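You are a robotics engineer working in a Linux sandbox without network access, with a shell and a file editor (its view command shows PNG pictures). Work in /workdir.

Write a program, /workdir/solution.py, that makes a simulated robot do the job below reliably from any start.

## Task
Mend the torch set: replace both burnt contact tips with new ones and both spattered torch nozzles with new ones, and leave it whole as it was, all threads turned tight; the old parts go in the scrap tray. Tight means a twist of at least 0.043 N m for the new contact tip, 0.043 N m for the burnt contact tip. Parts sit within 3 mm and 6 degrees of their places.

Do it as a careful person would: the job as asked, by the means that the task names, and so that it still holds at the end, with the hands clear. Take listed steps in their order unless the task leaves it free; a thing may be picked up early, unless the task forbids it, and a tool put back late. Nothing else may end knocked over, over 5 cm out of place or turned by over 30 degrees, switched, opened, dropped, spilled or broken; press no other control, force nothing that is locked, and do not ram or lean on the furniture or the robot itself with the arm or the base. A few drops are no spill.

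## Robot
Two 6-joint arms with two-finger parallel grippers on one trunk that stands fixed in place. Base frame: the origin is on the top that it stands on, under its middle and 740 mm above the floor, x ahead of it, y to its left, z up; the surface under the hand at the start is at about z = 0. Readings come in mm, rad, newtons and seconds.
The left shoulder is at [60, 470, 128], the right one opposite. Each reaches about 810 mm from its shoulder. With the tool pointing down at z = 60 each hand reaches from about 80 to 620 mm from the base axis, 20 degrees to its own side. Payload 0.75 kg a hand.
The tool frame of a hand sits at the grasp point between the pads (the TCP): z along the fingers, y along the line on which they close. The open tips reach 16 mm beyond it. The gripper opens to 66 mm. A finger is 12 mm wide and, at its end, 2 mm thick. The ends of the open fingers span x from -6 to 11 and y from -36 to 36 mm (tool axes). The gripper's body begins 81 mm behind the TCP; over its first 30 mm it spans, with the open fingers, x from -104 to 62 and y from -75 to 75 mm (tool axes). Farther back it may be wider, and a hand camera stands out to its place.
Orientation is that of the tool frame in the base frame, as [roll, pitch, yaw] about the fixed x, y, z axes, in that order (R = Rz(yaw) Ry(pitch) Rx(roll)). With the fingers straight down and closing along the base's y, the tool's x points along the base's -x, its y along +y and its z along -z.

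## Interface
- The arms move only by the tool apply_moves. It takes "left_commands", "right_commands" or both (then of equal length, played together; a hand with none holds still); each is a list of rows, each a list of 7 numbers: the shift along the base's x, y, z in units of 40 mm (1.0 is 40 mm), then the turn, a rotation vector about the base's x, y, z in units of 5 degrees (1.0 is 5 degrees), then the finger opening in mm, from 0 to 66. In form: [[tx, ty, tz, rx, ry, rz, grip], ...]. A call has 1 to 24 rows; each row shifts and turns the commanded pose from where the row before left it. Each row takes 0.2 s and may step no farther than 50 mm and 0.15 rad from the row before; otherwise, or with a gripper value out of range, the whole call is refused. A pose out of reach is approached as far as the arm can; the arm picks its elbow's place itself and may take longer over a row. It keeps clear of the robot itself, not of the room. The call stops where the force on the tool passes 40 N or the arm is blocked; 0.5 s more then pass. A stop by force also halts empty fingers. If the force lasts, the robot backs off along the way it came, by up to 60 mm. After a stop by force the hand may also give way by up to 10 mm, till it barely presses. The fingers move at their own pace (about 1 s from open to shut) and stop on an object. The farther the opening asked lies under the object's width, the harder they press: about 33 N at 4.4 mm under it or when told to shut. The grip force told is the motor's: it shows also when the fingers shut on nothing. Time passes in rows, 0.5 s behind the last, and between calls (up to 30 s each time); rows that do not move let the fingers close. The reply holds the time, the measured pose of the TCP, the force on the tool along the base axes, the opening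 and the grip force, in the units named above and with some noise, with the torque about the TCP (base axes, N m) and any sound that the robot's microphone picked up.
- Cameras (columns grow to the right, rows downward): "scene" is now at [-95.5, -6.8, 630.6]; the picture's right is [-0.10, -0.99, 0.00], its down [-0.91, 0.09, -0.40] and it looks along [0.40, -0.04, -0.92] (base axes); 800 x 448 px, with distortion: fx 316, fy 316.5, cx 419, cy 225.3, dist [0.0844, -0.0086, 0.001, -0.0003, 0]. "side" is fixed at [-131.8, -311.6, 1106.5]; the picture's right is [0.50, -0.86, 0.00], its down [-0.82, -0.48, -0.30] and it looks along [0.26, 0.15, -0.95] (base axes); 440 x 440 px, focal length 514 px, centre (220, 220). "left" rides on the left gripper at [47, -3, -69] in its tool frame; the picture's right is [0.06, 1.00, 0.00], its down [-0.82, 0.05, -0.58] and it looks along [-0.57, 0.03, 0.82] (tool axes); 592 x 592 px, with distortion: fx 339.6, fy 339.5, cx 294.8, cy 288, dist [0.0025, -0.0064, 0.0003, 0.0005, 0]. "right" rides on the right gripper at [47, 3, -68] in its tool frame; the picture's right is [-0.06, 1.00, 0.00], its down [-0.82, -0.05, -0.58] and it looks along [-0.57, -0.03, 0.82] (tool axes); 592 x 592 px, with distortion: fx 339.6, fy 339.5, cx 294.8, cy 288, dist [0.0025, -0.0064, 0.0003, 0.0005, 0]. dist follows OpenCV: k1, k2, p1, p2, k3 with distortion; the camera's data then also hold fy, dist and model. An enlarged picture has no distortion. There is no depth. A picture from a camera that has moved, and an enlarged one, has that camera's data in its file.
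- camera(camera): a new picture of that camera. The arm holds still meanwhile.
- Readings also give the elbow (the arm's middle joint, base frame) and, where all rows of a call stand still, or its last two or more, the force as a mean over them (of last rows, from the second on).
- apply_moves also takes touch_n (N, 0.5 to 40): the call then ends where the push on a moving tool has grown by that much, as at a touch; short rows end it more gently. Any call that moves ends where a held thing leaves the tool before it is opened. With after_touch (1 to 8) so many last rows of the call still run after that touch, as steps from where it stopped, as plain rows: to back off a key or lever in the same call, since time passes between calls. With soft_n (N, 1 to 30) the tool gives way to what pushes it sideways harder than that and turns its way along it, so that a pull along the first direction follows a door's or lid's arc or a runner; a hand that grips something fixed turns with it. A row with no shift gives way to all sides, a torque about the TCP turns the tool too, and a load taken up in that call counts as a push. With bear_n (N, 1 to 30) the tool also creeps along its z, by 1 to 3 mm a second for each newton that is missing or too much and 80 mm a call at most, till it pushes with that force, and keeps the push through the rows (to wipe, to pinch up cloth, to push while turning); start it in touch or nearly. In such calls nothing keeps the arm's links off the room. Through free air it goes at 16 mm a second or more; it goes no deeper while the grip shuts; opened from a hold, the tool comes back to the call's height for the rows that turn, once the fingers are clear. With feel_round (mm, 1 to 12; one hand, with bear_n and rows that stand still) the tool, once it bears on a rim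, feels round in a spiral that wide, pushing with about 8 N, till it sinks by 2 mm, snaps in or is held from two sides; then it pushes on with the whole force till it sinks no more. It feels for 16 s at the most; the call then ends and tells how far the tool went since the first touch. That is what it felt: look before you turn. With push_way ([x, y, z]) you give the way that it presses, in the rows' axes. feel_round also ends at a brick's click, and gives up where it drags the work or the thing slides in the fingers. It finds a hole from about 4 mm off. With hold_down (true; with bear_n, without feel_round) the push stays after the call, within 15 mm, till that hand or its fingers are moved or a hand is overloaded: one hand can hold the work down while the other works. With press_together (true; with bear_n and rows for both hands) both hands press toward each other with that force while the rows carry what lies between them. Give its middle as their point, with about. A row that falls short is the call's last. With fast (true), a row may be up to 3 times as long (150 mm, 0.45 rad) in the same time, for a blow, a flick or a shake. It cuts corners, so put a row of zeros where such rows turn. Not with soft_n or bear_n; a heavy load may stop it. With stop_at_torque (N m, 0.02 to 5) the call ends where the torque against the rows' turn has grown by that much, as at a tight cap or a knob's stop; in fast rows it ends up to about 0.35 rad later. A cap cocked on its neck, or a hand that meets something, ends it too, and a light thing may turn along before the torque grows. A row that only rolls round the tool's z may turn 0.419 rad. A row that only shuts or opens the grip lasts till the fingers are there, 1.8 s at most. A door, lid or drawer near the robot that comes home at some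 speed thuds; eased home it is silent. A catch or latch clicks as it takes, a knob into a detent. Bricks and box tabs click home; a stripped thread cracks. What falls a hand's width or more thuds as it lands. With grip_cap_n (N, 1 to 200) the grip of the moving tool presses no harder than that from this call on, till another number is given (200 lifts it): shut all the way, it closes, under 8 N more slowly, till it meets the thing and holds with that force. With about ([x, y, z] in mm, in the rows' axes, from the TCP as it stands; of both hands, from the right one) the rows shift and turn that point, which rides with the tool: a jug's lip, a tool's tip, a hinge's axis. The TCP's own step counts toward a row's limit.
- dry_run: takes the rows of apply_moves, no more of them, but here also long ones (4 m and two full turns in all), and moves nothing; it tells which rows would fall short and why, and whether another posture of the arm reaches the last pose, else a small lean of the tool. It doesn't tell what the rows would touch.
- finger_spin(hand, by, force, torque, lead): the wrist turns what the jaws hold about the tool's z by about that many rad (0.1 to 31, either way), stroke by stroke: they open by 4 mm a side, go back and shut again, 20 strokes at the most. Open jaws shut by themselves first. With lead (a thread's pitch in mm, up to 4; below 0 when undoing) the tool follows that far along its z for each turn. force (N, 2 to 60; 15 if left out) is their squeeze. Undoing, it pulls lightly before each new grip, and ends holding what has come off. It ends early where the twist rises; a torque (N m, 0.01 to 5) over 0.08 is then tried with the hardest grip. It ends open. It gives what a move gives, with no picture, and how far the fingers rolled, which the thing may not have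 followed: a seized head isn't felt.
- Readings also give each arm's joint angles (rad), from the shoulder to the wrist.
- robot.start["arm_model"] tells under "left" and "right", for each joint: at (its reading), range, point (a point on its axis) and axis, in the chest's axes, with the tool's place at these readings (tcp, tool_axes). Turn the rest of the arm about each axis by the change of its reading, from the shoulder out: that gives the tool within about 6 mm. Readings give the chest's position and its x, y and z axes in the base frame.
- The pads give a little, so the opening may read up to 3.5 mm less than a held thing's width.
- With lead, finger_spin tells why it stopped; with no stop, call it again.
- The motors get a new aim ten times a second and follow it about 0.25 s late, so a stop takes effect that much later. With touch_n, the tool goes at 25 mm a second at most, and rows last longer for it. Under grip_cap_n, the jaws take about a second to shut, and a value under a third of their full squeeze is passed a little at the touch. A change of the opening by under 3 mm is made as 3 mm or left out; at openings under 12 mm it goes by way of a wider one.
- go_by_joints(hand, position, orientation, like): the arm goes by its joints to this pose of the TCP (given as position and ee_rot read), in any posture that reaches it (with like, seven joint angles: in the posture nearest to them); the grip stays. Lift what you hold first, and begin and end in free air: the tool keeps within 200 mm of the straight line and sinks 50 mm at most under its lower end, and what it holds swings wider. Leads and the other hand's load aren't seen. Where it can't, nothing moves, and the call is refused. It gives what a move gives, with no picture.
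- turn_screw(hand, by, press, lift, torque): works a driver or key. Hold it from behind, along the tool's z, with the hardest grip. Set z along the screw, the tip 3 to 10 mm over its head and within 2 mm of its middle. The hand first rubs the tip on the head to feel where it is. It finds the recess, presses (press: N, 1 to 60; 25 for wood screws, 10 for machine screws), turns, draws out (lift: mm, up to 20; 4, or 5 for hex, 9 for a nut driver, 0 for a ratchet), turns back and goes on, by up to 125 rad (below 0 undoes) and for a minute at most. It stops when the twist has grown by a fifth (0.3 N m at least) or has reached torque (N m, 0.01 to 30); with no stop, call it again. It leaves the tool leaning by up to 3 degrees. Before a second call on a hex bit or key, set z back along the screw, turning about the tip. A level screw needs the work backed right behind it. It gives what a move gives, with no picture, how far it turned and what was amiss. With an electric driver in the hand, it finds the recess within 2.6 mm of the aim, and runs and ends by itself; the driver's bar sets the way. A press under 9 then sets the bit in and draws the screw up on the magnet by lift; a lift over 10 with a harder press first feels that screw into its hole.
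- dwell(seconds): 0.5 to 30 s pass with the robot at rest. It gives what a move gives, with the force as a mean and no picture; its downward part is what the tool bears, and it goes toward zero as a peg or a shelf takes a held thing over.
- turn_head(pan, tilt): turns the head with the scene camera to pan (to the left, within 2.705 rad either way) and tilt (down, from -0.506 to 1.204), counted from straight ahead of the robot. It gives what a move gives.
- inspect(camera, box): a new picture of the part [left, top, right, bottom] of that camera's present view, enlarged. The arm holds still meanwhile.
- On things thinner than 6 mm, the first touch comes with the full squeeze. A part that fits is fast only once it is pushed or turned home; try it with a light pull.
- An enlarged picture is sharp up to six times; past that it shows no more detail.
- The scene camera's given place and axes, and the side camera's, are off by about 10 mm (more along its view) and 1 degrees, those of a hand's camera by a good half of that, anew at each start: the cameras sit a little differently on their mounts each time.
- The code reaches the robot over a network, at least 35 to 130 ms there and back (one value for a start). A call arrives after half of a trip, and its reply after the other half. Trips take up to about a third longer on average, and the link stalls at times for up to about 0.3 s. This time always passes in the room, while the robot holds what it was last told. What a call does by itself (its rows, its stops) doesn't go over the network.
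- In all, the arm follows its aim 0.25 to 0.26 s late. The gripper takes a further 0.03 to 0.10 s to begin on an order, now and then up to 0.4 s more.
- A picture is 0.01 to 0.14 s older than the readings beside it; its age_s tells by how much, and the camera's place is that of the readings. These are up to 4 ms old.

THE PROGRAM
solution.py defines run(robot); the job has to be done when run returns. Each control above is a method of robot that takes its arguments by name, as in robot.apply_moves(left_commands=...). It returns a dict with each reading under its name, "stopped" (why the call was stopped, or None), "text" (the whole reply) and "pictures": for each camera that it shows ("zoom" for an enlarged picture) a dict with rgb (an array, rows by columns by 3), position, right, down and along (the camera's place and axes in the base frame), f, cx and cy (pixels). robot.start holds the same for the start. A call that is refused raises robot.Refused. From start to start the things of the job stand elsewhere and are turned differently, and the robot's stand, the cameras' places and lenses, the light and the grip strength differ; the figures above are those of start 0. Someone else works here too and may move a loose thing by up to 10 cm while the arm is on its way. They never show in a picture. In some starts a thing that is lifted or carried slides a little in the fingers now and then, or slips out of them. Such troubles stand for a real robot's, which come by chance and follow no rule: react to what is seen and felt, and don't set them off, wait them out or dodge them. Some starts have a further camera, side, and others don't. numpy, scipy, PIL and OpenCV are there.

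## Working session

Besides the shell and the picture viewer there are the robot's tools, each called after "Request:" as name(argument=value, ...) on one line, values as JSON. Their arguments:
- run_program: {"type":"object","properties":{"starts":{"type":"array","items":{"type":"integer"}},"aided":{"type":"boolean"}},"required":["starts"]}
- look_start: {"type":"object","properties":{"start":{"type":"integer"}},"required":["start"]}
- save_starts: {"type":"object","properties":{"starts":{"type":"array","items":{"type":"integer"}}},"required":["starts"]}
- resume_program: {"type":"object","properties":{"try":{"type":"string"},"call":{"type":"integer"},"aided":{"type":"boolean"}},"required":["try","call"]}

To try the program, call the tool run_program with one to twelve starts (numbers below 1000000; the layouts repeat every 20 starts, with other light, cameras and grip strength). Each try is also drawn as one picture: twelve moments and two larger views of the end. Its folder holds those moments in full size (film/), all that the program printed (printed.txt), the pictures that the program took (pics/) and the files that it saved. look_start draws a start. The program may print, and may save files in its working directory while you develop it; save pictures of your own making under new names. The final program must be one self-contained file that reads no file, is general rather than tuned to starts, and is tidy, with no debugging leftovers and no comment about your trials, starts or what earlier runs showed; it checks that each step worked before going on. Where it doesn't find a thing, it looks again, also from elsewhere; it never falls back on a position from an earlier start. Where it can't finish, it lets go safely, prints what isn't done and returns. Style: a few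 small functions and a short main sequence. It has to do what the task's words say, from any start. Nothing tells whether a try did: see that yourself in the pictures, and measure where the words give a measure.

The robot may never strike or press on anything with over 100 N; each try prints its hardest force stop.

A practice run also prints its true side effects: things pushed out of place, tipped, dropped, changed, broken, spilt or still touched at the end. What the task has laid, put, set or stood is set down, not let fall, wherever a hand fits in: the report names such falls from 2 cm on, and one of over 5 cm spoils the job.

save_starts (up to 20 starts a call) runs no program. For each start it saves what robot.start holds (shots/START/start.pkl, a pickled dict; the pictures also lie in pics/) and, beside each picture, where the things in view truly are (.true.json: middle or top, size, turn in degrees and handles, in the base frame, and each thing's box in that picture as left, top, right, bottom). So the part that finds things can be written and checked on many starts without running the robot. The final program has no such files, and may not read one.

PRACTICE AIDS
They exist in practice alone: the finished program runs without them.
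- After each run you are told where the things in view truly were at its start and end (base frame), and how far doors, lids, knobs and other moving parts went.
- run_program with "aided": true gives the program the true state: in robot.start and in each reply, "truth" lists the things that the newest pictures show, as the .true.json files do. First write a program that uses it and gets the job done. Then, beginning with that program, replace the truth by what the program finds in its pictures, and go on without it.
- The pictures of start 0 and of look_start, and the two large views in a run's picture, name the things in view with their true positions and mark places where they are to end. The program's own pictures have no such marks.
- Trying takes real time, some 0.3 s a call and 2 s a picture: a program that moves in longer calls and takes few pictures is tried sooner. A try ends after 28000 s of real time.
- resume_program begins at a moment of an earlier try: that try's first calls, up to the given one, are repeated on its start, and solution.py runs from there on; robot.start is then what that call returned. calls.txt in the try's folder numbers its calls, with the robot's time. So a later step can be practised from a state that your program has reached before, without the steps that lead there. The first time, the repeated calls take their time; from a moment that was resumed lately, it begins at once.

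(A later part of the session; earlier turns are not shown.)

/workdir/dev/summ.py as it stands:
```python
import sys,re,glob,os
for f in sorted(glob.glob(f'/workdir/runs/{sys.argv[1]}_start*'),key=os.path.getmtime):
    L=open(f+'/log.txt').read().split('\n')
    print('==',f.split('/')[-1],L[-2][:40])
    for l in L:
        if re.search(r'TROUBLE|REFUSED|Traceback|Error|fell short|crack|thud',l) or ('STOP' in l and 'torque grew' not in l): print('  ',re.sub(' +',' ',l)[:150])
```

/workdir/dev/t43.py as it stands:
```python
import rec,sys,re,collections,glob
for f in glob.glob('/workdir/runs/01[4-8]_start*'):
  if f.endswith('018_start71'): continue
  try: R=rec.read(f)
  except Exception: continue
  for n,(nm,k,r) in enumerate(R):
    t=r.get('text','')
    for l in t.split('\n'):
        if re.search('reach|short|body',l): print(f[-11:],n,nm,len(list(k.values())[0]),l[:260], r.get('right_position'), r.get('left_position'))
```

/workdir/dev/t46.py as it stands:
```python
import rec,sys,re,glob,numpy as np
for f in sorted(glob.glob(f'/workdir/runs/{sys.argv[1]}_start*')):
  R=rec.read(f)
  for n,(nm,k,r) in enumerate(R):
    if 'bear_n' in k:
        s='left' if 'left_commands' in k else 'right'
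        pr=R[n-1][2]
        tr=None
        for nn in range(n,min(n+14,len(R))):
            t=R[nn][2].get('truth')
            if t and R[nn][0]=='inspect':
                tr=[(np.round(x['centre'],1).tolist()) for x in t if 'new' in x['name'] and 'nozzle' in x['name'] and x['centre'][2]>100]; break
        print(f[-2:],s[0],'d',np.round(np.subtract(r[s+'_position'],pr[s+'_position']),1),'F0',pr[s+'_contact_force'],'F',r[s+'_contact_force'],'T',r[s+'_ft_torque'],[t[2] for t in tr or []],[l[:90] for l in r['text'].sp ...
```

Request:
run_program(starts=[63,71,73,61,84,85,86,87,88,89,90,94], aided=true)

```text
start 63: the program ran to its end; ended at 1347 s after 888 calls; force stops 0; side effects: none; picture: runs/020_start63/film.png
truly, at the start (base frame, mm): new contact tip middle [293.0, -127.0, 5.0], turned 169.0 degrees; new torch nozzle middle [83.0, 12.0, 13.0], turned -6.0 degrees; new contact tip middle [94.0, -122.0, 5.0], turned 21.0 degrees; new torch nozzle middle [237.0, -277.0, 13.0], turned 10.0 degrees; burnt contact tip middle [197.0, 65.0, 149.0], turned -90.0 degrees; burnt contact tip middle [197.0, -85.0, 149.0], turned -90.0 degrees; spattered torch nozzle middle [197.0, 65.0, 135.0], turned -90.0 degrees; spattered torch nozzle middle [197.0, -85.0, 135.0], turned -90.0 degrees; scrap tray top [116.0, 259.0, 4.0], turned -79.0 degrees; torch neck leaflet middle [438.0, 83.0, 133.0], turned -90.0 degrees; scrap tray middle [116.0, 259.0, 15.0], turned -79.0 degrees
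truly, at the end (base frame, mm): new contact tip middle [197.0, 65.0, 149.0], turned -115.0 degrees; new torch nozzle middle [197.0, 65.0, 135.0], turned -175.0 degrees; new contact tip middle [197.0, -85.0, 149.0], turned -76.0 degrees; new torch nozzle middle [197.0, -85.0, 135.0], turned -137.0 degrees; burnt contact tip middle [176.0, 225.0, 20.0], turned 69.0 degrees; burnt contact tip middle [132.0, 215.0, 20.0], turned -50.0 degrees; spattered torch nozzle middle [87.0, 206.0, 34.0], turned -122.0 degrees; spattered torch nozzle middle [166.0, 268.0, 34.0], turned -148.0 degrees; scrap tray top [117.0, 258.0, 4.0], turned -79.0 degrees; scrap tray middle [117.0, 258.0, 15.0], turned -79.0 degrees; tripod work light middle [149.0, 906.0, -40.0], turned 90.0 degrees
renew: the nozzle cannot be lined up with the neck
renew: the nozzle does not go on the neck

start 71: the program ran to its end; ended at 1053 s after 668 calls; force stops 1, the hardest at 47 N; side effects: none; picture: runs/020_start71/film.png
truly, at the start (base frame, mm): new contact tip middle [242.0, -313.0, 5.0], turned -175.0 degrees; new torch nozzle middle [25.0, -323.0, 13.0], turned 142.0 degrees; new contact tip middle [69.0, -115.0, 5.0], turned -13.0 degrees; new torch nozzle middle [122.0, -124.0, 13.0], turned -110.0 degrees; burnt contact tip middle [197.0, 65.0, 149.0], turned -90.0 degrees; burnt contact tip middle [197.0, -85.0, 149.0], turned -90.0 degrees; spattered torch nozzle middle [197.0, 65.0, 135.0], turned -90.0 degrees; spattered torch nozzle middle [197.0, -85.0, 135.0], turned -90.0 degrees; scrap tray top [234.0, 306.0, 4.0], turned -109.0 degrees; scrap tray middle [234.0, 306.0, 15.0], turned -109.0 degrees; torch neck leaflet middle [433.0, -60.0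, 133.0], turned -105.0 degrees
truly, at the end (base frame, mm): new contact tip middle [197.0, -85.0, 149.0], turned -73.0 degrees; new torch nozzle middle [197.0, 65.0, 135.0], turned 175.0 degrees; new contact tip middle [197.0, 65.0, 149.0], turned -56.0 degrees; new torch nozzle middle [197.0, -85.0, 135.0], turned -147.0 degrees; burnt contact tip middle [182.0, 275.0, 20.0], turned 162.0 degrees; burnt contact tip middle [240.0, 305.0, 20.0], turned 131.0 degrees; spattered torch nozzle middle [266.0, 246.0, 34.0], turned 27.0 degrees; spattered torch nozzle middle [297.0, 331.0, 34.0], turned -120.0 degrees; scrap tray top [234.0, 306.0, 4.0], turned -109.0 degrees; scrap tray middle [234.0, 306.0, 15.0], turned -109.0 degrees; tripod work light middle [149.0, 906.0, -40.0], turned 90.0 degrees
renew: the right hand shut to 0.0 mm instead of 25.0

start 73: the program ran to its end; ended at 1056 s after 651 calls; force stops 0; side effects: none; picture: runs/020_start73/film.png
truly, at the start (base frame, mm): new contact tip middle [32.0, -85.0, 5.0], turned -130.0 degrees; new torch nozzle middle [115.0, -2.0, 13.0], turned -163.0 degrees; new contact tip middle [104.0, -116.0, 5.0], turned 22.0 degrees; new torch nozzle middle [244.0, -253.0, 13.0], turned 81.0 degrees; burnt contact tip middle [197.0, 65.0, 149.0], turned -90.0 degrees; burnt contact tip middle [197.0, -85.0, 149.0], turned -90.0 degrees; spattered torch nozzle middle [197.0, 65.0, 135.0], turned -90.0 degrees; spattered torch nozzle middle [197.0, -85.0, 135.0], turned -90.0 degrees; scrap tray top [243.0, 282.0, 4.0], turned -117.0 degrees; torch neck leaflet middle [507.0, -42.0, 133.0], turned -91.0 degrees; scrap tray middle [243.0, 282.0, 15.0], turned -117.0 degrees
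truly, at the end (base frame, mm): new contact tip middle [197.0, 65.0, 149.0], turned -94.0 degrees; new torch nozzle middle [197.0, -85.0, 135.0], turned -37.0 degrees; new contact tip middle [197.0, -85.0, 149.0], turned -3.0 degrees; new torch nozzle middle [197.0, 65.0, 135.0], turned -91.0 degrees; burnt contact tip middle [186.0, 266.0, 20.0], turned 161.0 degrees; burnt contact tip middle [266.0, 224.0, 20.0], turned 124.0 degrees; spattered torch nozzle middle [247.0, 285.0, 34.0], turned 28.0 degrees; spattered torch nozzle middle [307.0, 304.0, 34.0], turned -124.0 degrees; scrap tray top [243.0, 282.0, 4.0], turned -117.0 degrees; scrap tray middle [243.0, 282.0, 15.0], turned -117.0 degrees
renew: the right arm stopped in row 7 (right hand): the held thing left the tool

start 61: the program ran to its end; ended at 1044 s after 662 calls; force stops 0; side effects: none; picture: runs/020_start61/film.png
truly, at the start (base frame, mm): new contact tip middle [133.0, -221.0, 5.0], turned 129.0 degrees; new torch nozzle middle [103.0, -16.0, 13.0], turned -114.0 degrees; new contact tip middle [21.0, -317.0, 5.0], turned -45.0 degrees; new torch nozzle middle [274.0, -13.0, 12.0], turned -23.0 degrees; burnt contact tip middle [197.0, 15.0, 149.0], turned -90.0 degrees; burnt contact tip middle [197.0, -135.0, 149.0], turned -90.0 degrees; spattered torch nozzle middle [197.0, 15.0, 135.0], turned -90.0 degrees; spattered torch nozzle middle [197.0, -135.0, 135.0], turned -90.0 degrees; scrap tray top [177.0, 222.0, 4.0], turned -88.0 degrees; tripod work light middle [149.0, 856.0, -40.0], turned 90.0 degrees; scrap tray middle [177.0, 222.0, 15.0], turned -88.0 degrees
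truly, at the end (base frame, mm): new contact tip middle [197.0, -135.0, 149.0], turned -41.0 degrees; new torch nozzle middle [197.0, -135.0, 135.0], turned -71.0 degrees; new contact tip middle [197.0, 15.0, 149.0], turned -76.0 degrees; new torch nozzle middle [197.0, 15.0, 135.0], turned -162.0 degrees; burnt contact tip middle [183.0, 264.0, 20.0], turned 44.0 degrees; burnt contact tip middle [139.0, 218.0, 20.0], turned 8.0 degrees; spattered torch nozzle middle [184.0, 175.0, 34.0], turned -88.0 degrees; spattered torch nozzle middle [229.0, 220.0, 34.0], turned -27.0 degrees; scrap tray top [177.0, 220.0, 4.0], turned -88.0 degrees; tripod work light middle [149.0, 856.0, -40.0], turned 90.0 degrees; scrap tray middle [177.0, 220.0, 15.0], turned -88.0 degrees

start 84: the program ran to its end; ended at 1018 s after 646 calls; force stops 0; side effects: none; picture: runs/020_start84/film.png
truly, at the start (base frame, mm): new contact tip middle [231.0, -53.0, 5.0], turned 154.0 degrees; new torch nozzle middle [150.0, -246.0, 12.0], turned -85.0 degrees; new contact tip middle [35.0, -163.0, 5.0], turned 57.0 degrees; new torch nozzle middle [126.0, -220.0, 12.0], turned -57.0 degrees; burnt contact tip middle [147.0, 15.0, 149.0], turned -90.0 degrees; burnt contact tip middle [147.0, -135.0, 149.0], turned -90.0 degrees; spattered torch nozzle middle [147.0, 15.0, 135.0], turned -90.0 degrees; spattered torch nozzle middle [147.0, -135.0, 135.0], turned -90.0 degrees; scrap tray top [100.0, 203.0, 4.0], turned -63.0 degrees; torch neck leaflet middle [378.0, -167.0, 133.0], turned -95.0 degrees; tripod work light middle [99.0, 856.0, -40.0], turned 90.0 degrees
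truly, at the end (base frame, mm): new contact tip middle [147.0, 15.0, 149.0], turned -129.0 degrees; new torch nozzle middle [147.0, -135.0, 135.0], turned 139.0 degrees; new contact tip middle [147.0, -135.0, 149.0], turned 171.0 degrees; new torch nozzle middle [147.0, 15.0, 135.0], turned -11.0 degrees; burnt contact tip middle [39.0, 224.0, 20.0], turned 8.0 degrees; burnt contact tip middle [79.0, 141.0, 20.0], turned 96.0 degrees; spattered torch nozzle middle [161.0, 186.0, 34.0], turned -91.0 degrees; spattered torch nozzle middle [96.0, 205.0, 34.0], turned -149.0 degrees; scrap tray top [100.0, 203.0, 4.0], turned -63.0 degrees; torch neck leaflet middle [378.0, -167.0, 133.0], turned -95.0 degrees; tripod work light middle [99.0, 856.0, -40.0], turned 90.0 degrees

start 85: the program ran to its end; ended at 1057 s after 634 calls; force stops 0; side effects: none; picture: runs/020_start85/film.png
truly, at the start (base frame, mm): new contact tip middle [21.0, -193.0, 5.0], turned 165.0 degrees; new torch nozzle middle [188.0, -84.0, 22.0], turned -75.0 degrees; new contact tip middle [257.0, -277.0, 5.0], turned 17.0 degrees; new torch nozzle middle [59.0, -113.0, 13.0], turned 109.0 degrees; burnt contact tip middle [147.0, 15.0, 149.0], turned -90.0 degrees; burnt contact tip middle [147.0, -135.0, 149.0], turned -90.0 degrees; spattered torch nozzle middle [147.0, 15.0, 135.0], turned -90.0 degrees; spattered torch nozzle middle [147.0, -135.0, 135.0], turned -90.0 degrees; scrap tray top [146.0, 272.0, 4.0], turned -72.0 degrees; scrap tray middle [146.0, 272.0, 15.0], turned -72.0 degrees; tripod work light middle [99.0, 856.0, -40.0], turned 90.0 degrees
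truly, at the end (base frame, mm): new contact tip middle [147.0, 15.0, 149.0], turned -26.0 degrees; new torch nozzle middle [147.0, 15.0, 135.0], turned -57.0 degrees; new contact tip middle [147.0, -135.0, 149.0], turned -43.0 degrees; new torch nozzle middle [147.0, -135.0, 135.0], turned -58.0 degrees; burnt contact tip middle [166.0, 231.0, 20.0], turned 42.0 degrees; burnt contact tip middle [138.0, 316.0, 20.0], turned 127.0 degrees; spattered torch nozzle middle [122.0, 216.0, 34.0], turned 33.0 degrees; spattered torch nozzle middle [193.0, 287.0, 34.0], turned 121.0 degrees; scrap tray top [146.0, 271.0, 4.0], turned -72.0 degrees; scrap tray middle [146.0, 271.0, 15.0], turned -72.0 degrees; tripod work light middle [99.0, 856.0, -40.0], turned 90.0 degrees

start 86: the program ran to its end; ended at 1026 s after 644 calls; force stops 0; side effects: none; picture: runs/020_start86/film.png
truly, at the start (base frame, mm): new contact tip middle [173.0, -243.0, 5.0], turned 24.0 degrees; new torch nozzle middle [222.0, -142.0, 13.0], turned 9.0 degrees; new contact tip middle [3.0, -153.0, 5.0], turned 142.0 degrees; new torch nozzle middle [241.0, -54.0, 13.0], turned 178.0 degrees; burnt contact tip middle [147.0, 15.0, 149.0], turned -90.0 degrees; burnt contact tip middle [147.0, -135.0, 149.0], turned -90.0 degrees; spattered torch nozzle middle [147.0, 15.0, 135.0], turned -90.0 degrees; spattered torch nozzle middle [147.0, -135.0, 135.0], turned -90.0 degrees; scrap tray top [120.0, 234.0, 4.0], turned -80.0 degrees; torch neck leaflet middle [415.0, -98.0, 133.0], turned -81.0 degrees; tripod work light middle [99.0, 856.0, -40.0], turned 90.0 degrees; scrap tray middle [120.0, 234.0, 15.0], turned -80.0 degrees
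truly, at the end (base frame, mm): new contact tip middle [147.0, -135.0, 149.0], turned 179.0 degrees; new torch nozzle middle [147.0, 15.0, 135.0], turned 177.0 degrees; new contact tip middle [147.0, 15.0, 149.0], turned -33.0 degrees; new torch nozzle middle [147.0, -135.0, 135.0], turned -44.0 degrees; burnt contact tip middle [134.0, 190.0, 20.0], turned 40.0 degrees; burnt contact tip middle [125.0, 232.0, 20.0], turned 127.0 degrees; spattered torch nozzle middle [88.0, 183.0, 34.0], turned -119.0 degrees; spattered torch nozzle middle [169.0, 243.0, 34.0], turned -121.0 degrees; scrap tray top [120.0, 234.0, 4.0], turned -80.0 degrees; tripod work light middle [99.0, 856.0, -40.0], turned 90.0 degrees; scrap tray middle [120.0, 234.0, 15.0], turned -80.0 degrees
renew: the right arm stopped in row 6 (right hand): the held thing left the tool

start 87: the program ran to its end; ended at 967 s after 602 calls; force stops 0; side effects: none; picture: runs/020_start87/film.png
truly, at the start (base frame, mm): new contact tip middle [107.0, -135.0, 5.0], turned -86.0 degrees; new torch nozzle middle [40.0, -166.0, 13.0], turned 66.0 degrees; new contact tip middle [31.0, -299.0, 5.0], turned -2.0 degrees; new torch nozzle middle [32.0, -237.0, 13.0], turned -161.0 degrees; burnt contact tip middle [197.0, 65.0, 149.0], turned -90.0 degrees; burnt contact tip middle [197.0, -85.0, 149.0], turned -90.0 degrees; spattered torch nozzle middle [197.0, 65.0, 135.0], turned -90.0 degrees; spattered torch nozzle middle [197.0, -85.0, 135.0], turned -90.0 degrees; scrap tray top [141.0, 252.0, 4.0], turned -80.0 degrees; scrap tray middle [141.0, 252.0, 15.0], turned -80.0 degrees
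truly, at the end (base frame, mm): new contact tip middle [197.0, 65.0, 149.0], turned -124.0 degrees; new torch nozzle middle [197.0, -85.0, 135.0], turned 179.0 degrees; new contact tip middle [197.0, -85.0, 149.0], turned -172.0 degrees; new torch nozzle middle [197.0, 65.0, 135.0], turned 126.0 degrees; burnt contact tip middle [197.0, 218.0, 20.0], turned 43.0 degrees; burnt contact tip middle [97.0, 242.0, 20.0], turned 104.0 degrees; spattered torch nozzle middle [108.0, 199.0, 34.0], turned -121.0 degrees; spattered torch nozzle middle [186.0, 262.0, 34.0], turned -149.0 degrees; scrap tray top [141.0, 252.0, 4.0], turned -80.0 degrees; scrap tray middle [141.0, 252.0, 15.0], turned -80.0 degrees; tripod work light middle [149.0, 906.0, -40.0], turned 90.0 degrees

start 88: the program ran to its end; ended at 1018 s after 649 calls; force stops 0; side effects: none; picture: runs/020_start88/film.png
truly, at the start (base frame, mm): new contact tip middle [259.0, -353.0, 5.0], turned 22.0 degrees; new torch nozzle middle [75.0, -234.0, 13.0], turned 88.0 degrees; new contact tip middle [98.0, -179.0, 5.0], turned -86.0 degrees; new torch nozzle middle [253.0, -392.0, 13.0], turned 164.0 degrees; burnt contact tip middle [197.0, 15.0, 149.0], turned -90.0 degrees; spattered torch nozzle middle [197.0, 15.0, 135.0], turned -90.0 degrees; spattered torch nozzle middle [197.0, -135.0, 135.0], turned -90.0 degrees; scrap tray top [176.0, 237.0, 4.0], turned -60.0 degrees; tripod work light middle [149.0, 856.0, -40.0], turned 90.0 degrees; scrap tray middle [176.0, 237.0, 15.0], turned -60.0 degrees
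truly, at the end (base frame, mm): new contact tip middle [197.0, 15.0, 149.0], turned -115.0 degrees; new torch nozzle middle [197.0, -135.0, 135.0], turned -80.0 degrees; new contact tip middle [197.0, -135.0, 149.0], turned -26.0 degrees; new torch nozzle middle [197.0, 15.0, 135.0], turned 136.0 degrees; burnt contact tip middle [183.0, 240.0, 20.0], turned 159.0 degrees; burnt contact tip middle [146.0, 217.0, 20.0], turned 3.0 degrees; spattered torch nozzle middle [206.0, 201.0, 34.0], turned -92.0 degrees; spattered torch nozzle middle [223.0, 262.0, 34.0], turned -119.0 degrees; scrap tray top [176.0, 237.0, 4.0], turned -60.0 degrees; scrap tray middle [176.0, 237.0, 15.0], turned -60.0 degrees; tripod work light middle [149.0, 856.0, -40.0], turned 90.0 degrees

start 89: the program ran to its end; ended at 958 s after 604 calls; force stops 0; side effects: none; picture: runs/020_start89/film.png
truly, at the start (base frame, mm): new contact tip middle [252.0, -215.0, 5.0], turned 119.0 degrees; new torch nozzle middle [93.0, -136.0, 13.0], turned -179.0 degrees; new contact tip middle [117.0, -78.0, 5.0], turned -180.0 degrees; new torch nozzle middle [52.0, -255.0, 13.0], turned -124.0 degrees; burnt contact tip middle [197.0, 65.0, 149.0], turned -90.0 degrees; burnt contact tip middle [197.0, -85.0, 149.0], turned -90.0 degrees; spattered torch nozzle middle [197.0, 65.0, 135.0], turned -90.0 degrees; spattered torch nozzle middle [197.0, -85.0, 135.0], turned -90.0 degrees; scrap tray top [162.0, 258.0, 4.0], turned -81.0 degrees; torch neck leaflet middle [441.0, -105.0, 133.0], turned -103.0 degrees; scrap tray middle [162.0, 258.0, 15.0], turned -81.0 degrees
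truly, at the end (base frame, mm): new contact tip middle [197.0, -85.0, 149.0], turned -174.0 degrees; new torch nozzle middle [197.0, 65.0, 135.0], turned 175.0 degrees; new contact tip middle [197.0, 65.0, 149.0], turned 178.0 degrees; new torch nozzle middle [197.0, -85.0, 135.0], turned -146.0 degrees; burnt contact tip middle [168.0, 259.0, 20.0], turned 158.0 degrees; burnt contact tip middle [220.0, 223.0, 20.0], turned 125.0 degrees; spattered torch nozzle middle [130.0, 208.0, 34.0], turned -2.0 degrees; spattered torch nozzle middle [214.0, 269.0, 34.0], turned 1.0 degrees; scrap tray top [162.0, 258.0, 4.0], turned -81.0 degrees; scrap tray middle [162.0, 258.0, 15.0], turned -81.0 degrees

start 90: the program ran to its end; ended at 1166 s after 776 calls; force stops 0; side effects: none; picture: runs/020_start90/film.png
truly, at the start (base frame, mm): new contact tip middle [277.0, -208.0, 5.0], turned 136.0 degrees; new torch nozzle middle [48.0, -102.0, 13.0], turned 86.0 degrees; new contact tip middle [315.0, -75.0, 5.0], turned -60.0 degrees; new torch nozzle middle [211.0, 26.0, 23.0], turned 88.0 degrees; burnt contact tip middle [197.0, 115.0, 149.0], turned -90.0 degrees; burnt contact tip middle [197.0, -35.0, 149.0], turned -90.0 degrees; spattered torch nozzle middle [197.0, 115.0, 135.0], turned -90.0 degrees; spattered torch nozzle middle [197.0, -35.0, 135.0], turned -90.0 degrees; scrap tray top [118.0, 263.0, 4.0], turned -61.0 degrees; torch neck leaflet middle [442.0, -22.0, 133.0], turned -90.0 degrees; scrap tray middle [118.0, 263.0, 15.0], turned -61.0 degrees
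truly, at the end (base frame, mm): new contact tip middle [197.0, -35.0, 149.0], turned -70.0 degrees; new torch nozzle middle [197.0, 115.0, 135.0], turned 160.0 degrees; new contact tip middle [197.0, 115.0, 149.0], turned -94.0 degrees; new torch nozzle middle [197.0, -35.0, 135.0], turned 75.0 degrees; burnt contact tip middle [190.0, 250.0, 20.0], turned 127.0 degrees; burnt contact tip middle [129.0, 267.0, 20.0], turned 132.0 degrees; spattered torch nozzle middle [109.0, 206.0, 34.0], turned -29.0 degrees; spattered torch nozzle middle [168.0, 289.0, 34.0], turned 5.0 degrees; scrap tray top [118.0, 263.0, 4.0], turned -61.0 degrees; scrap tray middle [118.0, 263.0, 15.0], turned -61.0 degrees
renew: the right arm stopped in row 7 (right hand): the held thing left the tool
renew: the right arm stopped in row 9 (right hand): the held thing left the tool
renew: the right arm stopped in row 6 (right hand): the held thing left the tool

start 94: the program ran to its end; ended at 1137 s after 857 calls; force stops 0; side effects: none; picture: runs/020_start94/film.png
truly, at the start (base frame, mm): new contact tip middle [79.0, 23.0, 5.0], turned -30.0 degrees; new torch nozzle middle [183.0, -78.0, 23.0], turned -31.0 degrees; new contact tip middle [17.0, -235.0, 5.0], turned -176.0 degrees; new torch nozzle middle [83.0, -317.0, 27.0], turned 129.0 degrees; burnt contact tip middle [147.0, 15.0, 149.0], turned -90.0 degrees; burnt contact tip middle [147.0, -135.0, 149.0], turned -90.0 degrees; spattered torch nozzle middle [147.0, 15.0, 135.0], turned -90.0 degrees; spattered torch nozzle middle [147.0, -135.0, 135.0], turned -90.0 degrees; scrap tray top [144.0, 269.0, 4.0], turned -70.0 degrees; scrap tray middle [144.0, 269.0, 15.0], turned -70.0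 degrees; tripod work light middle [99.0, 856.0, -40.0], turned 90.0 degrees
truly, at the end (base frame, mm): new contact tip middle [147.0, 15.0, 149.0], turned 13.0 degrees; new torch nozzle middle [147.0, -135.0, 135.0], turned 3.0 degrees; new contact tip middle [147.0, -135.0, 149.0], turned -2.0 degrees; new torch nozzle middle [147.0, 15.0, 135.0], turned -52.0 degrees; burnt contact tip middle [208.0, 244.0, 20.0], turned 14.0 degrees; burnt contact tip middle [108.0, 255.0, 20.0], turned 130.0 degrees; spattered torch nozzle middle [123.0, 213.0, 34.0], turned 32.0 degrees; spattered torch nozzle middle [193.0, 288.0, 34.0], turned 122.0 degrees; scrap tray top [144.0, 269.0, 4.0], turned -70.0 degrees; scrap tray middle [144.0, 269.0, 15.0], turned -70.0 degrees; tripod work light middle [99.0, 856.0, -40.0], turned 90.0 degrees
renew: no hand fits in at the nozzle
```

```bash
cd /workdir/dev; python summ.py 020; python t46.py 020 | cut -c1-100,170-230 | grep -v snap
```

```text
== 020_start89 604 t958  END real 740
== 020_start87 602 t967  END real 755
== 020_start86 644 t1026  END real 807
   564 t893 STOP stopped in row 6 (right hand): the held thing left the tool; the commanded pose is now the measured one
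   564 t893 TEXT heard: thud
   565 t894 TROUBLE glide the right arm stopped in row 6 (right hand): the held thing left the tool
== 020_start71 668 t1053  END real 809
   563 t898 STOP stopped in row 1 (right hand): the force on the tool passed its limit at 47 N (the readings are from after the stop); the commanded pose
   564 t899 TROUBLE shut the right hand shut to 0.0 mm instead of 25.0
== 020_start88 649 t1018  END real 776
== 020_start84 646 t1018  END real 784
== 020_start61 662 t1044  END real 808
== 020_start73 651 t1056  END real 794
   558 t904 STOP stopped in row 7 (right hand): the held thing left the tool; the commanded pose is now the measured one
   559 t905 TROUBLE glide the right arm stopped in row 7 (right hand): the held thing left the tool
== 020_start85 634 t1057  END real 813
== 020_start94 857 t1137  END real 954
   735 t961 TROUBLE renew no hand fits in at the nozzle
== 020_start90 776 t1166  END real 909
   389 t632 STOP stopped in row 7 (right hand): the held thing left the tool; the commanded pose is now the measured one
   389 t632 TEXT heard: thud
   390 t633 TROUBLE glide the right arm stopped in row 7 (right hand): the held thing left the tool
   424 t684 STOP stopped in row 9 (right hand): the held thing left the tool; the commanded pose is now the measured one
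   425 t685 TROUBLE glide the right arm stopped in row 9 (right hand): the held thing left the tool
   556 t898 STOP stopped in row 6 (right hand): the held thing left the tool; the commanded pose is now the measured one
   556 t898 TEXT heard: thud
   557 t899 TROUBLE travel the right arm stopped in row 6 (right hand): the held thing left the tool
== 020_start63 888 t1347  END real 1082
   595 t898 TROUBLE line_up the nozzle cannot be lined up with the neck
   726 t1090 TROUBLE put_on the nozzle does not go on the neck
```

```bash
cd /workdir/runs; awk '$1>=552 && $1<=600' 020_start71/log.txt | cut -c1-175; echo; awk '$1>=560 && $1<=730' 020_start63/log.txt | grep -v " fit \|glide" | cut -c1-175
```

```text
553 t880   plan room 4.2 right [  11.9 -313.7   13.4] toolz [-0.2 -0.2 -1. ] w 25.0 o 35 skew 0 cost 0.2
553 t880   > pick 
554 t885    > travel right [  24.5 -298.9   62.5] z [-0.2 -0.2 -1. ] q [ 1.5 -0.3  2.5  0.2  1.2  0.5]
557 t891     glide r [  24.5 -298.9   62.5] miss [-1.4  0.7  0.5] 0.3 dq [ 8. -3. -1.  1. -2.  5.] F [0.0, -1.8, -0.8]
558 t891    fit 1.00 [-1.3 -0.6  0.2 -2.4  1.   0. ] at [  13.  -314.4   12.8]
558 t891    fit 0.72 [ 1.2 -0.2  0.7 -4.2  0.7 -0. ] at [  12.4 -315.    13.2]
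558 t891    > grab 
560 t894     glide r [  20.9 -304.8   45.4] miss [-0.2  0.3  0.5] 0.2 dq [ 2. -1. -2. -0.  2. -1.] F [-0.7, -1.5, -0.2]
561 t895     glide r [  16.3 -310.3   19.3] miss [ 1.2  4.  10.4] 0.3 dq [ -3. -27. -26.  -9.  48.   7.] F [-0.8, 0.2, 2.0]
562 t897     glide r [  17.5 -306.4   30.2] miss [ 0.1 -3.4  5.4] 1.3 dq [  0. -13.  -9.  -7.  42.   0.] F [0.5, 0.8, -2.0]
563 t898     STOP stopped in row 1 (right hand): the force on the tool passed its limit at 47 N (the readings are from after the stop); the commanded pose is now the measured 
564 t899     TROUBLE shut the right hand shut to 0.0 mm instead of 25.0
564 t899  > renew left nozzle
564 t899   > free_hands 
567 t904    glide r [  18.4 -293.2   85.5] miss [0.5 1.  1.4] 0.2 dq [-3.  2. -7. -0.  7.  1.] F [-0.5, 1.4, -1.2]
567 t904    > travel right [ 260. -470.  335.] z [-0.  0. -1.] q [-0.  -0.4  1.6  0.   2.   0. ]
568 t906     glide r [  18.9 -292.2  210.5] miss [ 1.1 -0.   0. ] 0.3 dq [-2. -1.  0. -4. -1. -0.] F [-0.4, -1.8, -1.9]
571 t911     glide r [ 260. -470.  335.] miss [-0.  -0.4  1. ] 0.3 dq [ 1. -2. -2. -3. -1.  3.] F [-0.5, -1.0, -0.4]
571 t911   > survey 
572 t911    fit 0.53 [-0.5 -5.5 -0.   0.   0.   0. ] at [234.1 309.6  -0. ]
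572 t911    fit 0.77 [-0.4 -4.6 -0.   0.  -0.  -0.8] at [ 139.1 -265.5   -0. ]
574 t911    fit 1.00 [ 0.2 -1.6  0.9  2.4 -0.5  0. ] at [   6.  -308.3   10.9]
574 t911    fit 0.64 [-0.6 -0.8 -0.6 -2.5 -0.6 -0. ] at [   5.5 -308.3   11.7]
574 t911   survey tray [234.1 309.6  -0. ] holder [ 139.1 -265.5   -0. ] leaflet [319.   31.7   0. ] n[   5.6 -307.2   13.1][ 0.6  0.8 -0. ]
575 t911   fit 0.04 [ -0.1  -0.  -11.5   0.1  -0.2  -0. ] at [189.7  71.3 125.5]
575 t911   check left nozzle new False
575 t911   > survey 
576 t911    fit 0.53 [-0.4 -5.6 -0.   0.   0.   0. ] at [234.1 309.7  -0. ]
576 t911    fit 0.77 [-0.4 -4.6 -0.   0.  -0.  -0.8] at [ 139.1 -265.5   -0. ]
578 t911    fit 1.00 [ 0.1 -1.7  0.9  2.4 -0.5  0. ] at [   6.  -308.4   10.8]
578 t911    fit 0.65 [-0.6 -0.7 -0.6 -2.5 -0.6 -0. ] at [   5.5 -308.3   11.8]
578 t911   survey tray [234.1 309.7  -0. ] holder [ 139.1 -265.5   -0. ] leaflet [319.   31.7   0. ] n[   5.6 -307.2   13. ][ 0.6  0.8 -0. ]
579 t911   fit 0.64 [ 0.   0.  -0.2 -0.   0.  -0. ] at [189.6  71.3   0.2]
579 t911   > search 
579 t911   plan none
582 t911   plan room 4.2 right [   5.6 -307.2   13. ] toolz [-0.2 -0.2 -1. ] w 25.0 o 35 skew 0 cost 0.2
582 t911   > pick 
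583 t918    > travel right [  17.9 -292.8   62.4] z [-0.2 -0.2 -1. ] q [ 1.5 -0.3  2.5  0.2  1.2  0.6]
586 t924     glide r [  17.9 -292.8   62.4] miss [-0.1 -0.4  1.4] 0.3 dq [ 2. -9.  1. -1.  3.  3.] F [-0.6, -1.4, -1.0]
587 t924    fit 1.00 [-1.6 -0.7 -0.5 -2.3  0.7  0. ] at [   6.5 -308.7   12.3]
587 t924    fit 0.73 [ 1.5 -0.3  1.3 -4.4  0.3 -0. ] at [   5.9 -309.3   12.8]
587 t924    > grab 
589 t926     glide r [  14.3 -299.3   45. ] miss [-0.2 -0.9 -0.1] 0.2 dq [ 0. -5.  4.  1. -2. -2.] F [-0.3, -2.5, -0.8]
590 t929     glide r [   9.9 -304.7   18.9] miss [-0.   1.8  1.1] 0.3 dq [-0. -2. -4.  1.  1. -1.] F [0.8, -1.6, -1.6]
591 t930     shut w 23.5 f 33.1 p [   9.8 -302.8   20.1]
592 t932     glide r [   9.9 -304.7   48.9] miss [ 0.7 -0.1  0.9] 0.1 dq [-2. -4. -1. -2.  4. -2.] F [0.5, -0.5, -1.7]
592 t932   > put_on 
592 t932    > travel right [184.6  67.2 227.2] z [ 0.7  0.6 -0.3] q [ 1.6  0.3  1.7 -1.6  0.9  2. ]
593 t935     glide r [  10.5 -304.7  214.1] miss [ 0.2 -0.2  0.5] 0.4 dq [-1. -5.  1. -1. -1.  4.] F [0.2, -0.9, -1.2]
596 t941     glide r [184.6  67.2 227.2] miss [-0.6  0.1  0.2] 0.4 dq [ 1. -1. -3. 10. -1. -3.] F [-0.3, -1.3, -1.3]
596 t941    > travel left [282.9 157.7 233.5] z [-0.7 -0.5 -0.5] q [-0.5  0.2  1.6 -1.   1.7 -1.2]
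599 t946     glide l [282.9 157.7 233.5] miss [-0.  -0.1 -0.4] 0.2 dq [-0. -1.  2.  1. -4. -1.] F [1.4, -0.5, -0.1]
600 t946    fit 0.79 [-1.5  0.5  1.7  0.2  0.3  0.1] at [282.  157.5 231.1]
600 t946    learn left err [-19.7   6.4   2.6  10.8   9.9  20.3] [2.2 9.3 4. ] res [1.6, 0.9, 1.6, 1.0, 1.0]
600 t946    > line_up 

561 t865    > line_up 
566 t870     watch [ -4.4  -0.8 222.1] lean [-5.2 -1. ]
574 t878     watch [ -0.3   1.3 210.9] lean [2.1 3.8]
579 t883     watch [ -1.    1.1 213.2] lean [ 5.4 -8.4]
587 t892     watch [  0.2  -0.5 210.9] lean [-4.  3.]
591 t895     watch [  0.7  -0.4 211.5] lean [-2.2  2.6]
595 t898     watch [  0.3  -0.8 211.6] lean [0.9 2.4]
595 t898     TROUBLE line_up the nozzle cannot be lined up with the neck
595 t898  > renew right nozzle
595 t898   > free_hands 
598 t903    > lay_aside 
598 t903     > travel right [ 318.1 -284.8   48.6] z [-0.  -0.3 -1. ] q [ 0.7  0.1  2.1 -0.2  1.1 -0.6]
610 t926    > travel left [260. 470. 335.] z [-0.  0. -1.] q [-0.1 -0.5  1.7  0.   1.9 -0. ]
615 t938    > travel right [ 260. -470.  335.] z [-0.  0. -1.] q [-0.  -0.5  1.7  0.   2.  -0.1]
619 t945   > survey 
623 t945   survey tray [130.  268.6  -0. ] holder [ 162.  -263.5   -0. ] leaflet [355.5  92.7   0. ] n[92.8 18.7 11.8][-0.1 -1.  -0. ] n[ 322.3 -282.6   13. ][ 0.1  1.  -0. ]
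624 t945   check right nozzle new False
624 t945   > survey 
628 t945   survey tray [130.  268.5  -0. ] holder [ 162.  -263.4   -0. ] leaflet [358.8  91.1   0. ] n[92.8 18.7 11.8][-0.1 -1.  -0. ] n[ 322.3 -282.7   13. ][ 0.2  1.  -0. ]
629 t945   > search 
630 t945   plan room 3.7 left [92.8 18.7 11.8] toolz [-0.3  0.  -0.9] w 25.0 o 35 skew 0 cost 0.8
630 t945   plan none
631 t945   plan room 3.6 right [92.8 18.7 11.8] toolz [-0.3  0.  -0.9] w 25.0 o 35 skew 0 cost 0.8
631 t945   plan room 4.3 right [ 322.3 -282.7   13. ] toolz [-0.  -0.3 -1. ] w 25.0 o 35 skew 0 cost 0.2
631 t945   > pick 
632 t954    > travel right [ 325.2 -264.1   62.4] z [-0.  -0.3 -1. ] q [ 0.8  0.2  1.9 -0.2  1.3 -0.6]
636 t961    > grab 
644 t972     shut w 23.6 f 33.1 p [ 322.6 -278.5   17.7]
645 t974   > put_on 
645 t974    > travel right [200.3 -77.2 227.2] z [ 1.   0.  -0.3] q [ 1.7  0.2  1.8 -1.3  1.6  2. ]
649 t983    > travel left [129.7  56.6 205.3] z [ 0.5 -0.9 -0.2] q [-1.7 -0.1  2.4  2.1  0.8  0.7]
654 t994    learn left err [ 11.    2.3  -4.3 -13.6  -3.7  -7.6] [4.7 8.  0.7] res [3.8, 2.3, 0.8, 4.0, 0.3]
654 t994    > line_up 
659 t998     watch [ -2.4  -0.5 211.3] lean [0.3 1.5]
665 t1004     watch [  0.3   0.1 212.6] lean [-0.8  1.2]
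675 t1022    > line_up 
683 t1032     watch [  0.3  -0.3 225.1] lean [-0.3  0.9]
687 t1035     watch [  0.    0.5 215. ] lean [ 1.1 -1.5]
695 t1043     watch [  0.1   0.2 212.6] lean [ 0.5 -0.6]
705 t1059    > line_up 
711 t1066     watch [ -0.7   0.3 211.8] lean [ 0.4 -0.4]
717 t1077    > line_up 
722 t1082     watch [  0.    0.1 212.8] lean [-0.2  0.3]
726 t1090    TROUBLE put_on the nozzle does not go on the neck
726 t1090  > renew right nozzle
726 t1090   > free_hands 
729 t1095    > lay_aside 
729 t1095     > travel right [ 314.5 -290.1   51.7] z [-0.1 -0.2 -1. ] q [ 0.7  0.1  2.1 -0.1  1.2 -0.3]
```

```bash
cd /workdir/dev; sed -i "s/01\[4-8\]_start/020_start/" t43.py; python t43.py | grep -v dry_run | cut -c1-250; python t43.py | grep dry_run | cut -c1-40 | awk '{print $1}' | uniq -c;  awk '$1>=545 && $1<=600' ../runs/020_start63/log.txt | cut -c1-160
```

```text
020_start85 189 apply_moves 5 left hand out of reach, approached as far as the arm can: row 1 (row 1: the arm would meet the robot's body; short by 4.0 mm and 0.0 rad) [273.7, -471.0, 337.1] [119.4, 304.6, 41.5]
020_start85 190 apply_moves 7 left hand out of reach, approached as far as the arm can: row 3 (row 3: the arm would meet the robot's body; short by 3.0 mm and 0.0 rad) [273.7, -471.0, 337.1] [120.3, 306.2, 40.8]
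020_start71 561 apply_moves 10 right hand out of reach, approached as far as the arm can: row 6 (row 6: the arm would meet the robot's body; short by 4.0 mm and 0.0 rad) [31.9, -321.9, 32.8] [259.3, 462.8, 335.6]
      1 020_start87
     61 020_start90
      3 020_start85
      4 020_start89
      8 020_start73
     88 020_start94
     15 020_start71
     10 020_start63
     37 020_start61
545 t843     glide r [201.5 -77.1 216.6] miss [-1.3  0.5  1.3] 0.2 dq [ 3. -1. -3. -0.  2. -1.] F [0.4, 0.6, -1.4]
546 t844     glide r [201.5 -77.1 216.6] miss [-0.4  0.3 -0.6] 0.1 dq [ 1.  2. -2.  3.  0.  1.] F [0.4, 1.0, -1.0]
547 t844     fit 0.90 [ 1.1 -0.  -0.5 -0.   0.  -0. ] at [205.8 -77.5   0.4]
548 t844     fit 0.74 [ 0.5  0.3  0.4  1.4 -2.2  0. ] at [206.2 -76.4 211.8]
548 t844     watch [ -0.7   0.8 211.8] lean [ 1.5 -2.3]
549 t846     glide r [201.7 -77.4 216.1] miss [ 0.4 -1.8  0.9] 0.3 dq [-1. -4.  2.  3.  4. -1.] F [-0.4, -1.4, -1.5]
550 t847     glide r [201.7 -77.4 216.1] miss [ 0.2 -0.4 -0.3] 0.2 dq [-0.  2. -1.  0.  3.  2.] F [0.7, -0.3, -1.8]
551 t847     fit 0.88 [ 1.1  0.1 -0.4 -0.   0.  -0. ] at [205.8 -77.5   0.3]
552 t847     fit 0.72 [ 0.1 -0.1 -0.2 -0.5  1.   0. ] at [207.2 -77.5 211.5]
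552 t847     watch [  0.3  -0.3 211.5] lean [-0.6  1. ]
553 t849    glide r [201.7 -77.5 202.4] miss [-0.5 -0.4 -0.5] 0.3 dq [ 1.  0. -2.  6.  1. -2.] F [0.2, 1.1, -2.2]
554 t850    glide r [201.7 -77.5 202.4] miss [-0.3  0.  -0.2] 0.1 dq [ 1.  0.  1. -0. -0.  2.] F [-0.2, 1.8, -1.0]
555 t853    glide r [201.7 -77.5 160.4] miss [ 0.3  1.4 15.9] 1.6 dq [  2. -27.  -4. -25.  12. -22.] F [-1.0, -4.1, 13.6]
556 t855    glide r [201.7 -77.5 160.4] miss [ 0.4  1.6 15.8] 1.8 dq [  2. -25.  -4. -29.  14. -18.] F [-1.8, -4.6, 14.2]
557 t857    glide r [201.7 -77.5 160.4] miss [ 0.5  1.8 15.7] 2.0 dq [  2. -25.  -2. -30.  12. -14.] F [-0.6, -5.4, 15.2]
558 t858    glide r [201.7 -77.5 160.4] miss [ 0.5  1.8 15.6] 2.0 dq [  2. -25.  -2. -30.  12. -14.] F [-3.3, -6.0, 16.3]
559 t860    glide r [201.7 -77.5 160.4] miss [ 1.3  1.5 13.5] 1.7 dq [ -1. -22.  -1. -28.   9. -10.] F [-1.1, -4.6, 14.8]
560 t862    glide r [201.7 -77.5 160.4] miss [ 1.3  1.5 13.4] 1.8 dq [ -1. -22.  -1. -28.   9. -10.] F [-1.0, -3.9, 15.2]
561 t865    glide r [201.7 -77.5 148.9] miss [ 4.5  1.6 18.2] 2.4 dq [ -9. -32.  -1. -35.   9.  -6.] F [2.0, -4.1, 19.6]
561 t865    > line_up 
562 t867     glide r [201.7 -77.5 216.4] miss [ 0.4 -3.2 -2.4] 0.9 dq [-2. -9. 10. 14. -7.  5.] F [0.5, -1.5, -0.6]
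563 t868     glide r [201.7 -77.5 216.4] miss [-0.4  2.6 -8.2] 0.9 dq [-0. 21.  1. -0. -6.  6.] F [-1.6, 3.0, -2.1]
564 t870     glide r [201.7 -77.5 216.4] miss [0.1 0.2 0.1] 0.4 dq [-1. -2. -2.  3. -3.  3.] F [0.2, 0.3, 0.1]
565 t870     fit 0.87 [ 1.4  0.1 -0.3 -0.   0.  -0. ] at [205.6 -77.7   0.2]
566 t870     fit 0.76 [-1.   4.6 10.  -5.5 -0.6 -0. ] at [202.5 -78.  222.1]
566 t870     watch [ -4.4  -0.8 222.1] lean [-5.2 -1. ]
567 t872     glide r [205.7 -76.6 206.4] miss [ 0.8  0.3 -1.9] 1.1 dq [ -5.  -2.  -3.  14. -11.  -1.] F [0.1, -0.2, -0.7]
568 t873     glide r [205.7 -76.6 206.4] miss [ 0.7  0.  -8.1] 1.1 dq [-2. 16.  9. -1. -4.  5.] F [0.9, -0.7, -1.5]
569 t874     glide r [205.7 -76.6 206.4] miss [ 0.4 -1.5 -1.7] 0.6 dq [-2.  1.  0.  8.  3.  2.] F [-1.0, 0.8, -0.9]
570 t876     glide r [205.7 -76.6 206.4] miss [-0.7  1.1 -1.4] 0.5 dq [ 1.  1.  1.  2. -7. -2.] F [-0.7, 0.0, 0.0]
571 t877     glide r [205.7 -76.6 206.4] miss [-0.2 -1.3  0.1] 0.7 dq [ 1. -0.  1.  1.  6. 12.] F [0.0, -0.6, -1.1]
572 t878     glide r [205.7 -76.6 206.4] miss [-0.5  2.2 -0.2] 0.6 dq [ 1.  1. -2. -2. -9.  2.] F [-0.4, 0.1, -1.2]
573 t878     fit 0.90 [ 1.1  0.1 -0.6 -0.   0.  -0. ] at [205.8 -77.3   0.4]
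574 t878     fit 0.74 [-0.9 -0.1 -0.8  2.   4.1  0. ] at [206.6 -75.9 210.9]
574 t878     watch [ -0.3   1.3 210.9] lean [2.1 3.8]
575 t880     glide r [205.7 -75.4 207.3] miss [ 0.7  0.1 -3.6] 0.4 dq [-2.  8.  3. -1. -1.  4.] F [-0.1, -0.1, -1.4]
576 t881     glide r [205.7 -75.4 207.3] miss [-0.1 -0.4 -2.7] 0.3 dq [-0.  4.  2.  5. -1.  5.] F [0.8, 2.0, -1.3]
577 t883     glide r [205.7 -75.4 207.3] miss [ 0.1 -0.3  0.3] 0.4 dq [-0. -0. -2.  3.  2.  4.] F [-1.3, 2.1, -0.1]
578 t883     fit 0.89 [ 1.1  0.1 -0.5 -0.   0.  -0. ] at [205.8 -77.4   0.4]
579 t883     fit 0.77 [ 1.5  1.1  0.8  5.3 -8.2  0. ] at [205.9 -76.1 213.2]
579 t883     watch [ -1.    1.1 213.2] lean [ 5.4 -8.4]
580 t885     glide r [207.3 -77.6 206.5] miss [-0.5  0.6 -6. ] 1.4 dq [ 1. 15.  3. -1.  1. -7.] F [-0.6, 0.3, -1.7]
581 t886     glide r [207.3 -77.6 206.5] miss [ 0.6  1.  -0.4] 0.4 dq [-2.  3. -6.  3. -2.  4.] F [-1.3, 2.5, -1.3]
582 t888     glide r [207.3 -77.6 206.5] miss [ 0.6 -0.3  1.7] 0.5 dq [-1. -1. -3. -2.  5.  3.] F [-0.8, 0.3, -0.6]
583 t889     glide r [207.3 -77.6 206.5] miss [-0.2  0.3 -1.7] 0.7 dq [-1. -1. -1.  9. -8. -4.] F [-0.5, 0.4, -1.2]
584 t890     glide r [207.3 -77.6 206.5] miss [ 0.2  0.  -1. ] 0.1 dq [-1.  3.  0.  0.  0.  1.] F [-0.6, -0.7, -1.1]
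585 t892     glide r [207.3 -77.6 206.5] miss [ 0.1 -0.3 -1.2] 0.2 dq [-1.  1.  1.  3. -1. -0.] F [0.3, -0.6, -1.6]
586 t892     fit 0.87 [ 1.4  0.2 -0.6 -0.   0.  -0. ] at [205.5 -77.4   0.4]
587 t892     fit 0.79 [-0.2 -0.1  0.1 -4.1  2.9  0. ] at [207.2 -77.7 210.9]
587 t892     watch [  0.2  -0.5 210.9] lean [-4.  3.]
588 t893     glide r [206.8 -77.1 206.4] miss [-0.2  1.7 -0.4] 0.6 dq [-1.  3. -7.  4. -4.  3.] F [0.1, 1.2, 0.2]
589 t895     glide r [206.8 -77.1 206.4] miss [ 0.3 -0.1 -0.1] 0.3 dq [-1.  3. -2. -1.  3. -2.] F [0.0, 1.4, -1.0]
590 t895     fit 0.89 [ 1.3  0.1 -0.6 -0.   0.  -0. ] at [205.6 -77.4   0.4]
591 t895     fit 0.76 [-0.3 -0.5 -0.4 -2.   2.4  0. ] at [207.7 -77.6 211.5]
591 t895     watch [  0.7  -0.4 211.5] lean [-2.2  2.6]
592 t897     glide r [206.2 -76.6 206.9] miss [-0.5 -0.7 -0.3] 0.7 dq [ 1. -5.  3.  6. -4.  6.] F [0.6, -0.1, -1.1]
593 t898     glide r [206.2 -76.6 206.9] miss [-0.2  0.3 -0.1] 0.3 dq [ 1. -2.  3. -2. -4. -1.] F [0.4, 2.1, -0.2]
594 t898     fit 0.90 [ 1.2  0.1 -0.6 -0.   0.  -0. ] at [205.6 -77.4   0.4]
595 t898     fit 0.73 [-1.1 -0.4 -0.3  1.   2.3 -0. ] at [207.2 -78.  211.6]
595 t898     watch [  0.3  -0.8 211.6] lean [0.9 2.4]
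595 t898     TROUBLE line_up the nozzle cannot be lined up with the neck
595 t898  > renew right nozzle
595 t898   > free_hands 
598 t903    glide l [107.   96.1 214.9] miss [ 0.1 -1.4  0.9] 0.2 dq [ 1.  3. -7. -6. -1.  4.] F [-0.7, -2.0, 0.6]
598 t903    > lay_aside 
598 t903     > travel right [ 318.1 -284.8   48.6] z [-0.  -0.3 -1. ] q [ 0.7  0.1  2.1 -0.2  1.1 -0.6]
599 t905      glide r [206.3 -77.1 238.3] miss [ 0.  -1.4 -0.8] 0.1 dq [ 0. -3.  7.  0. -1.  3.] F [0.2, 0.0, -1.3]
```

```bash
cd /workdir/dev; python show.py 020_start63 566 574 579 587 591 595 659 665
```

```text
renew: the nozzle cannot be lined up with the neck
```

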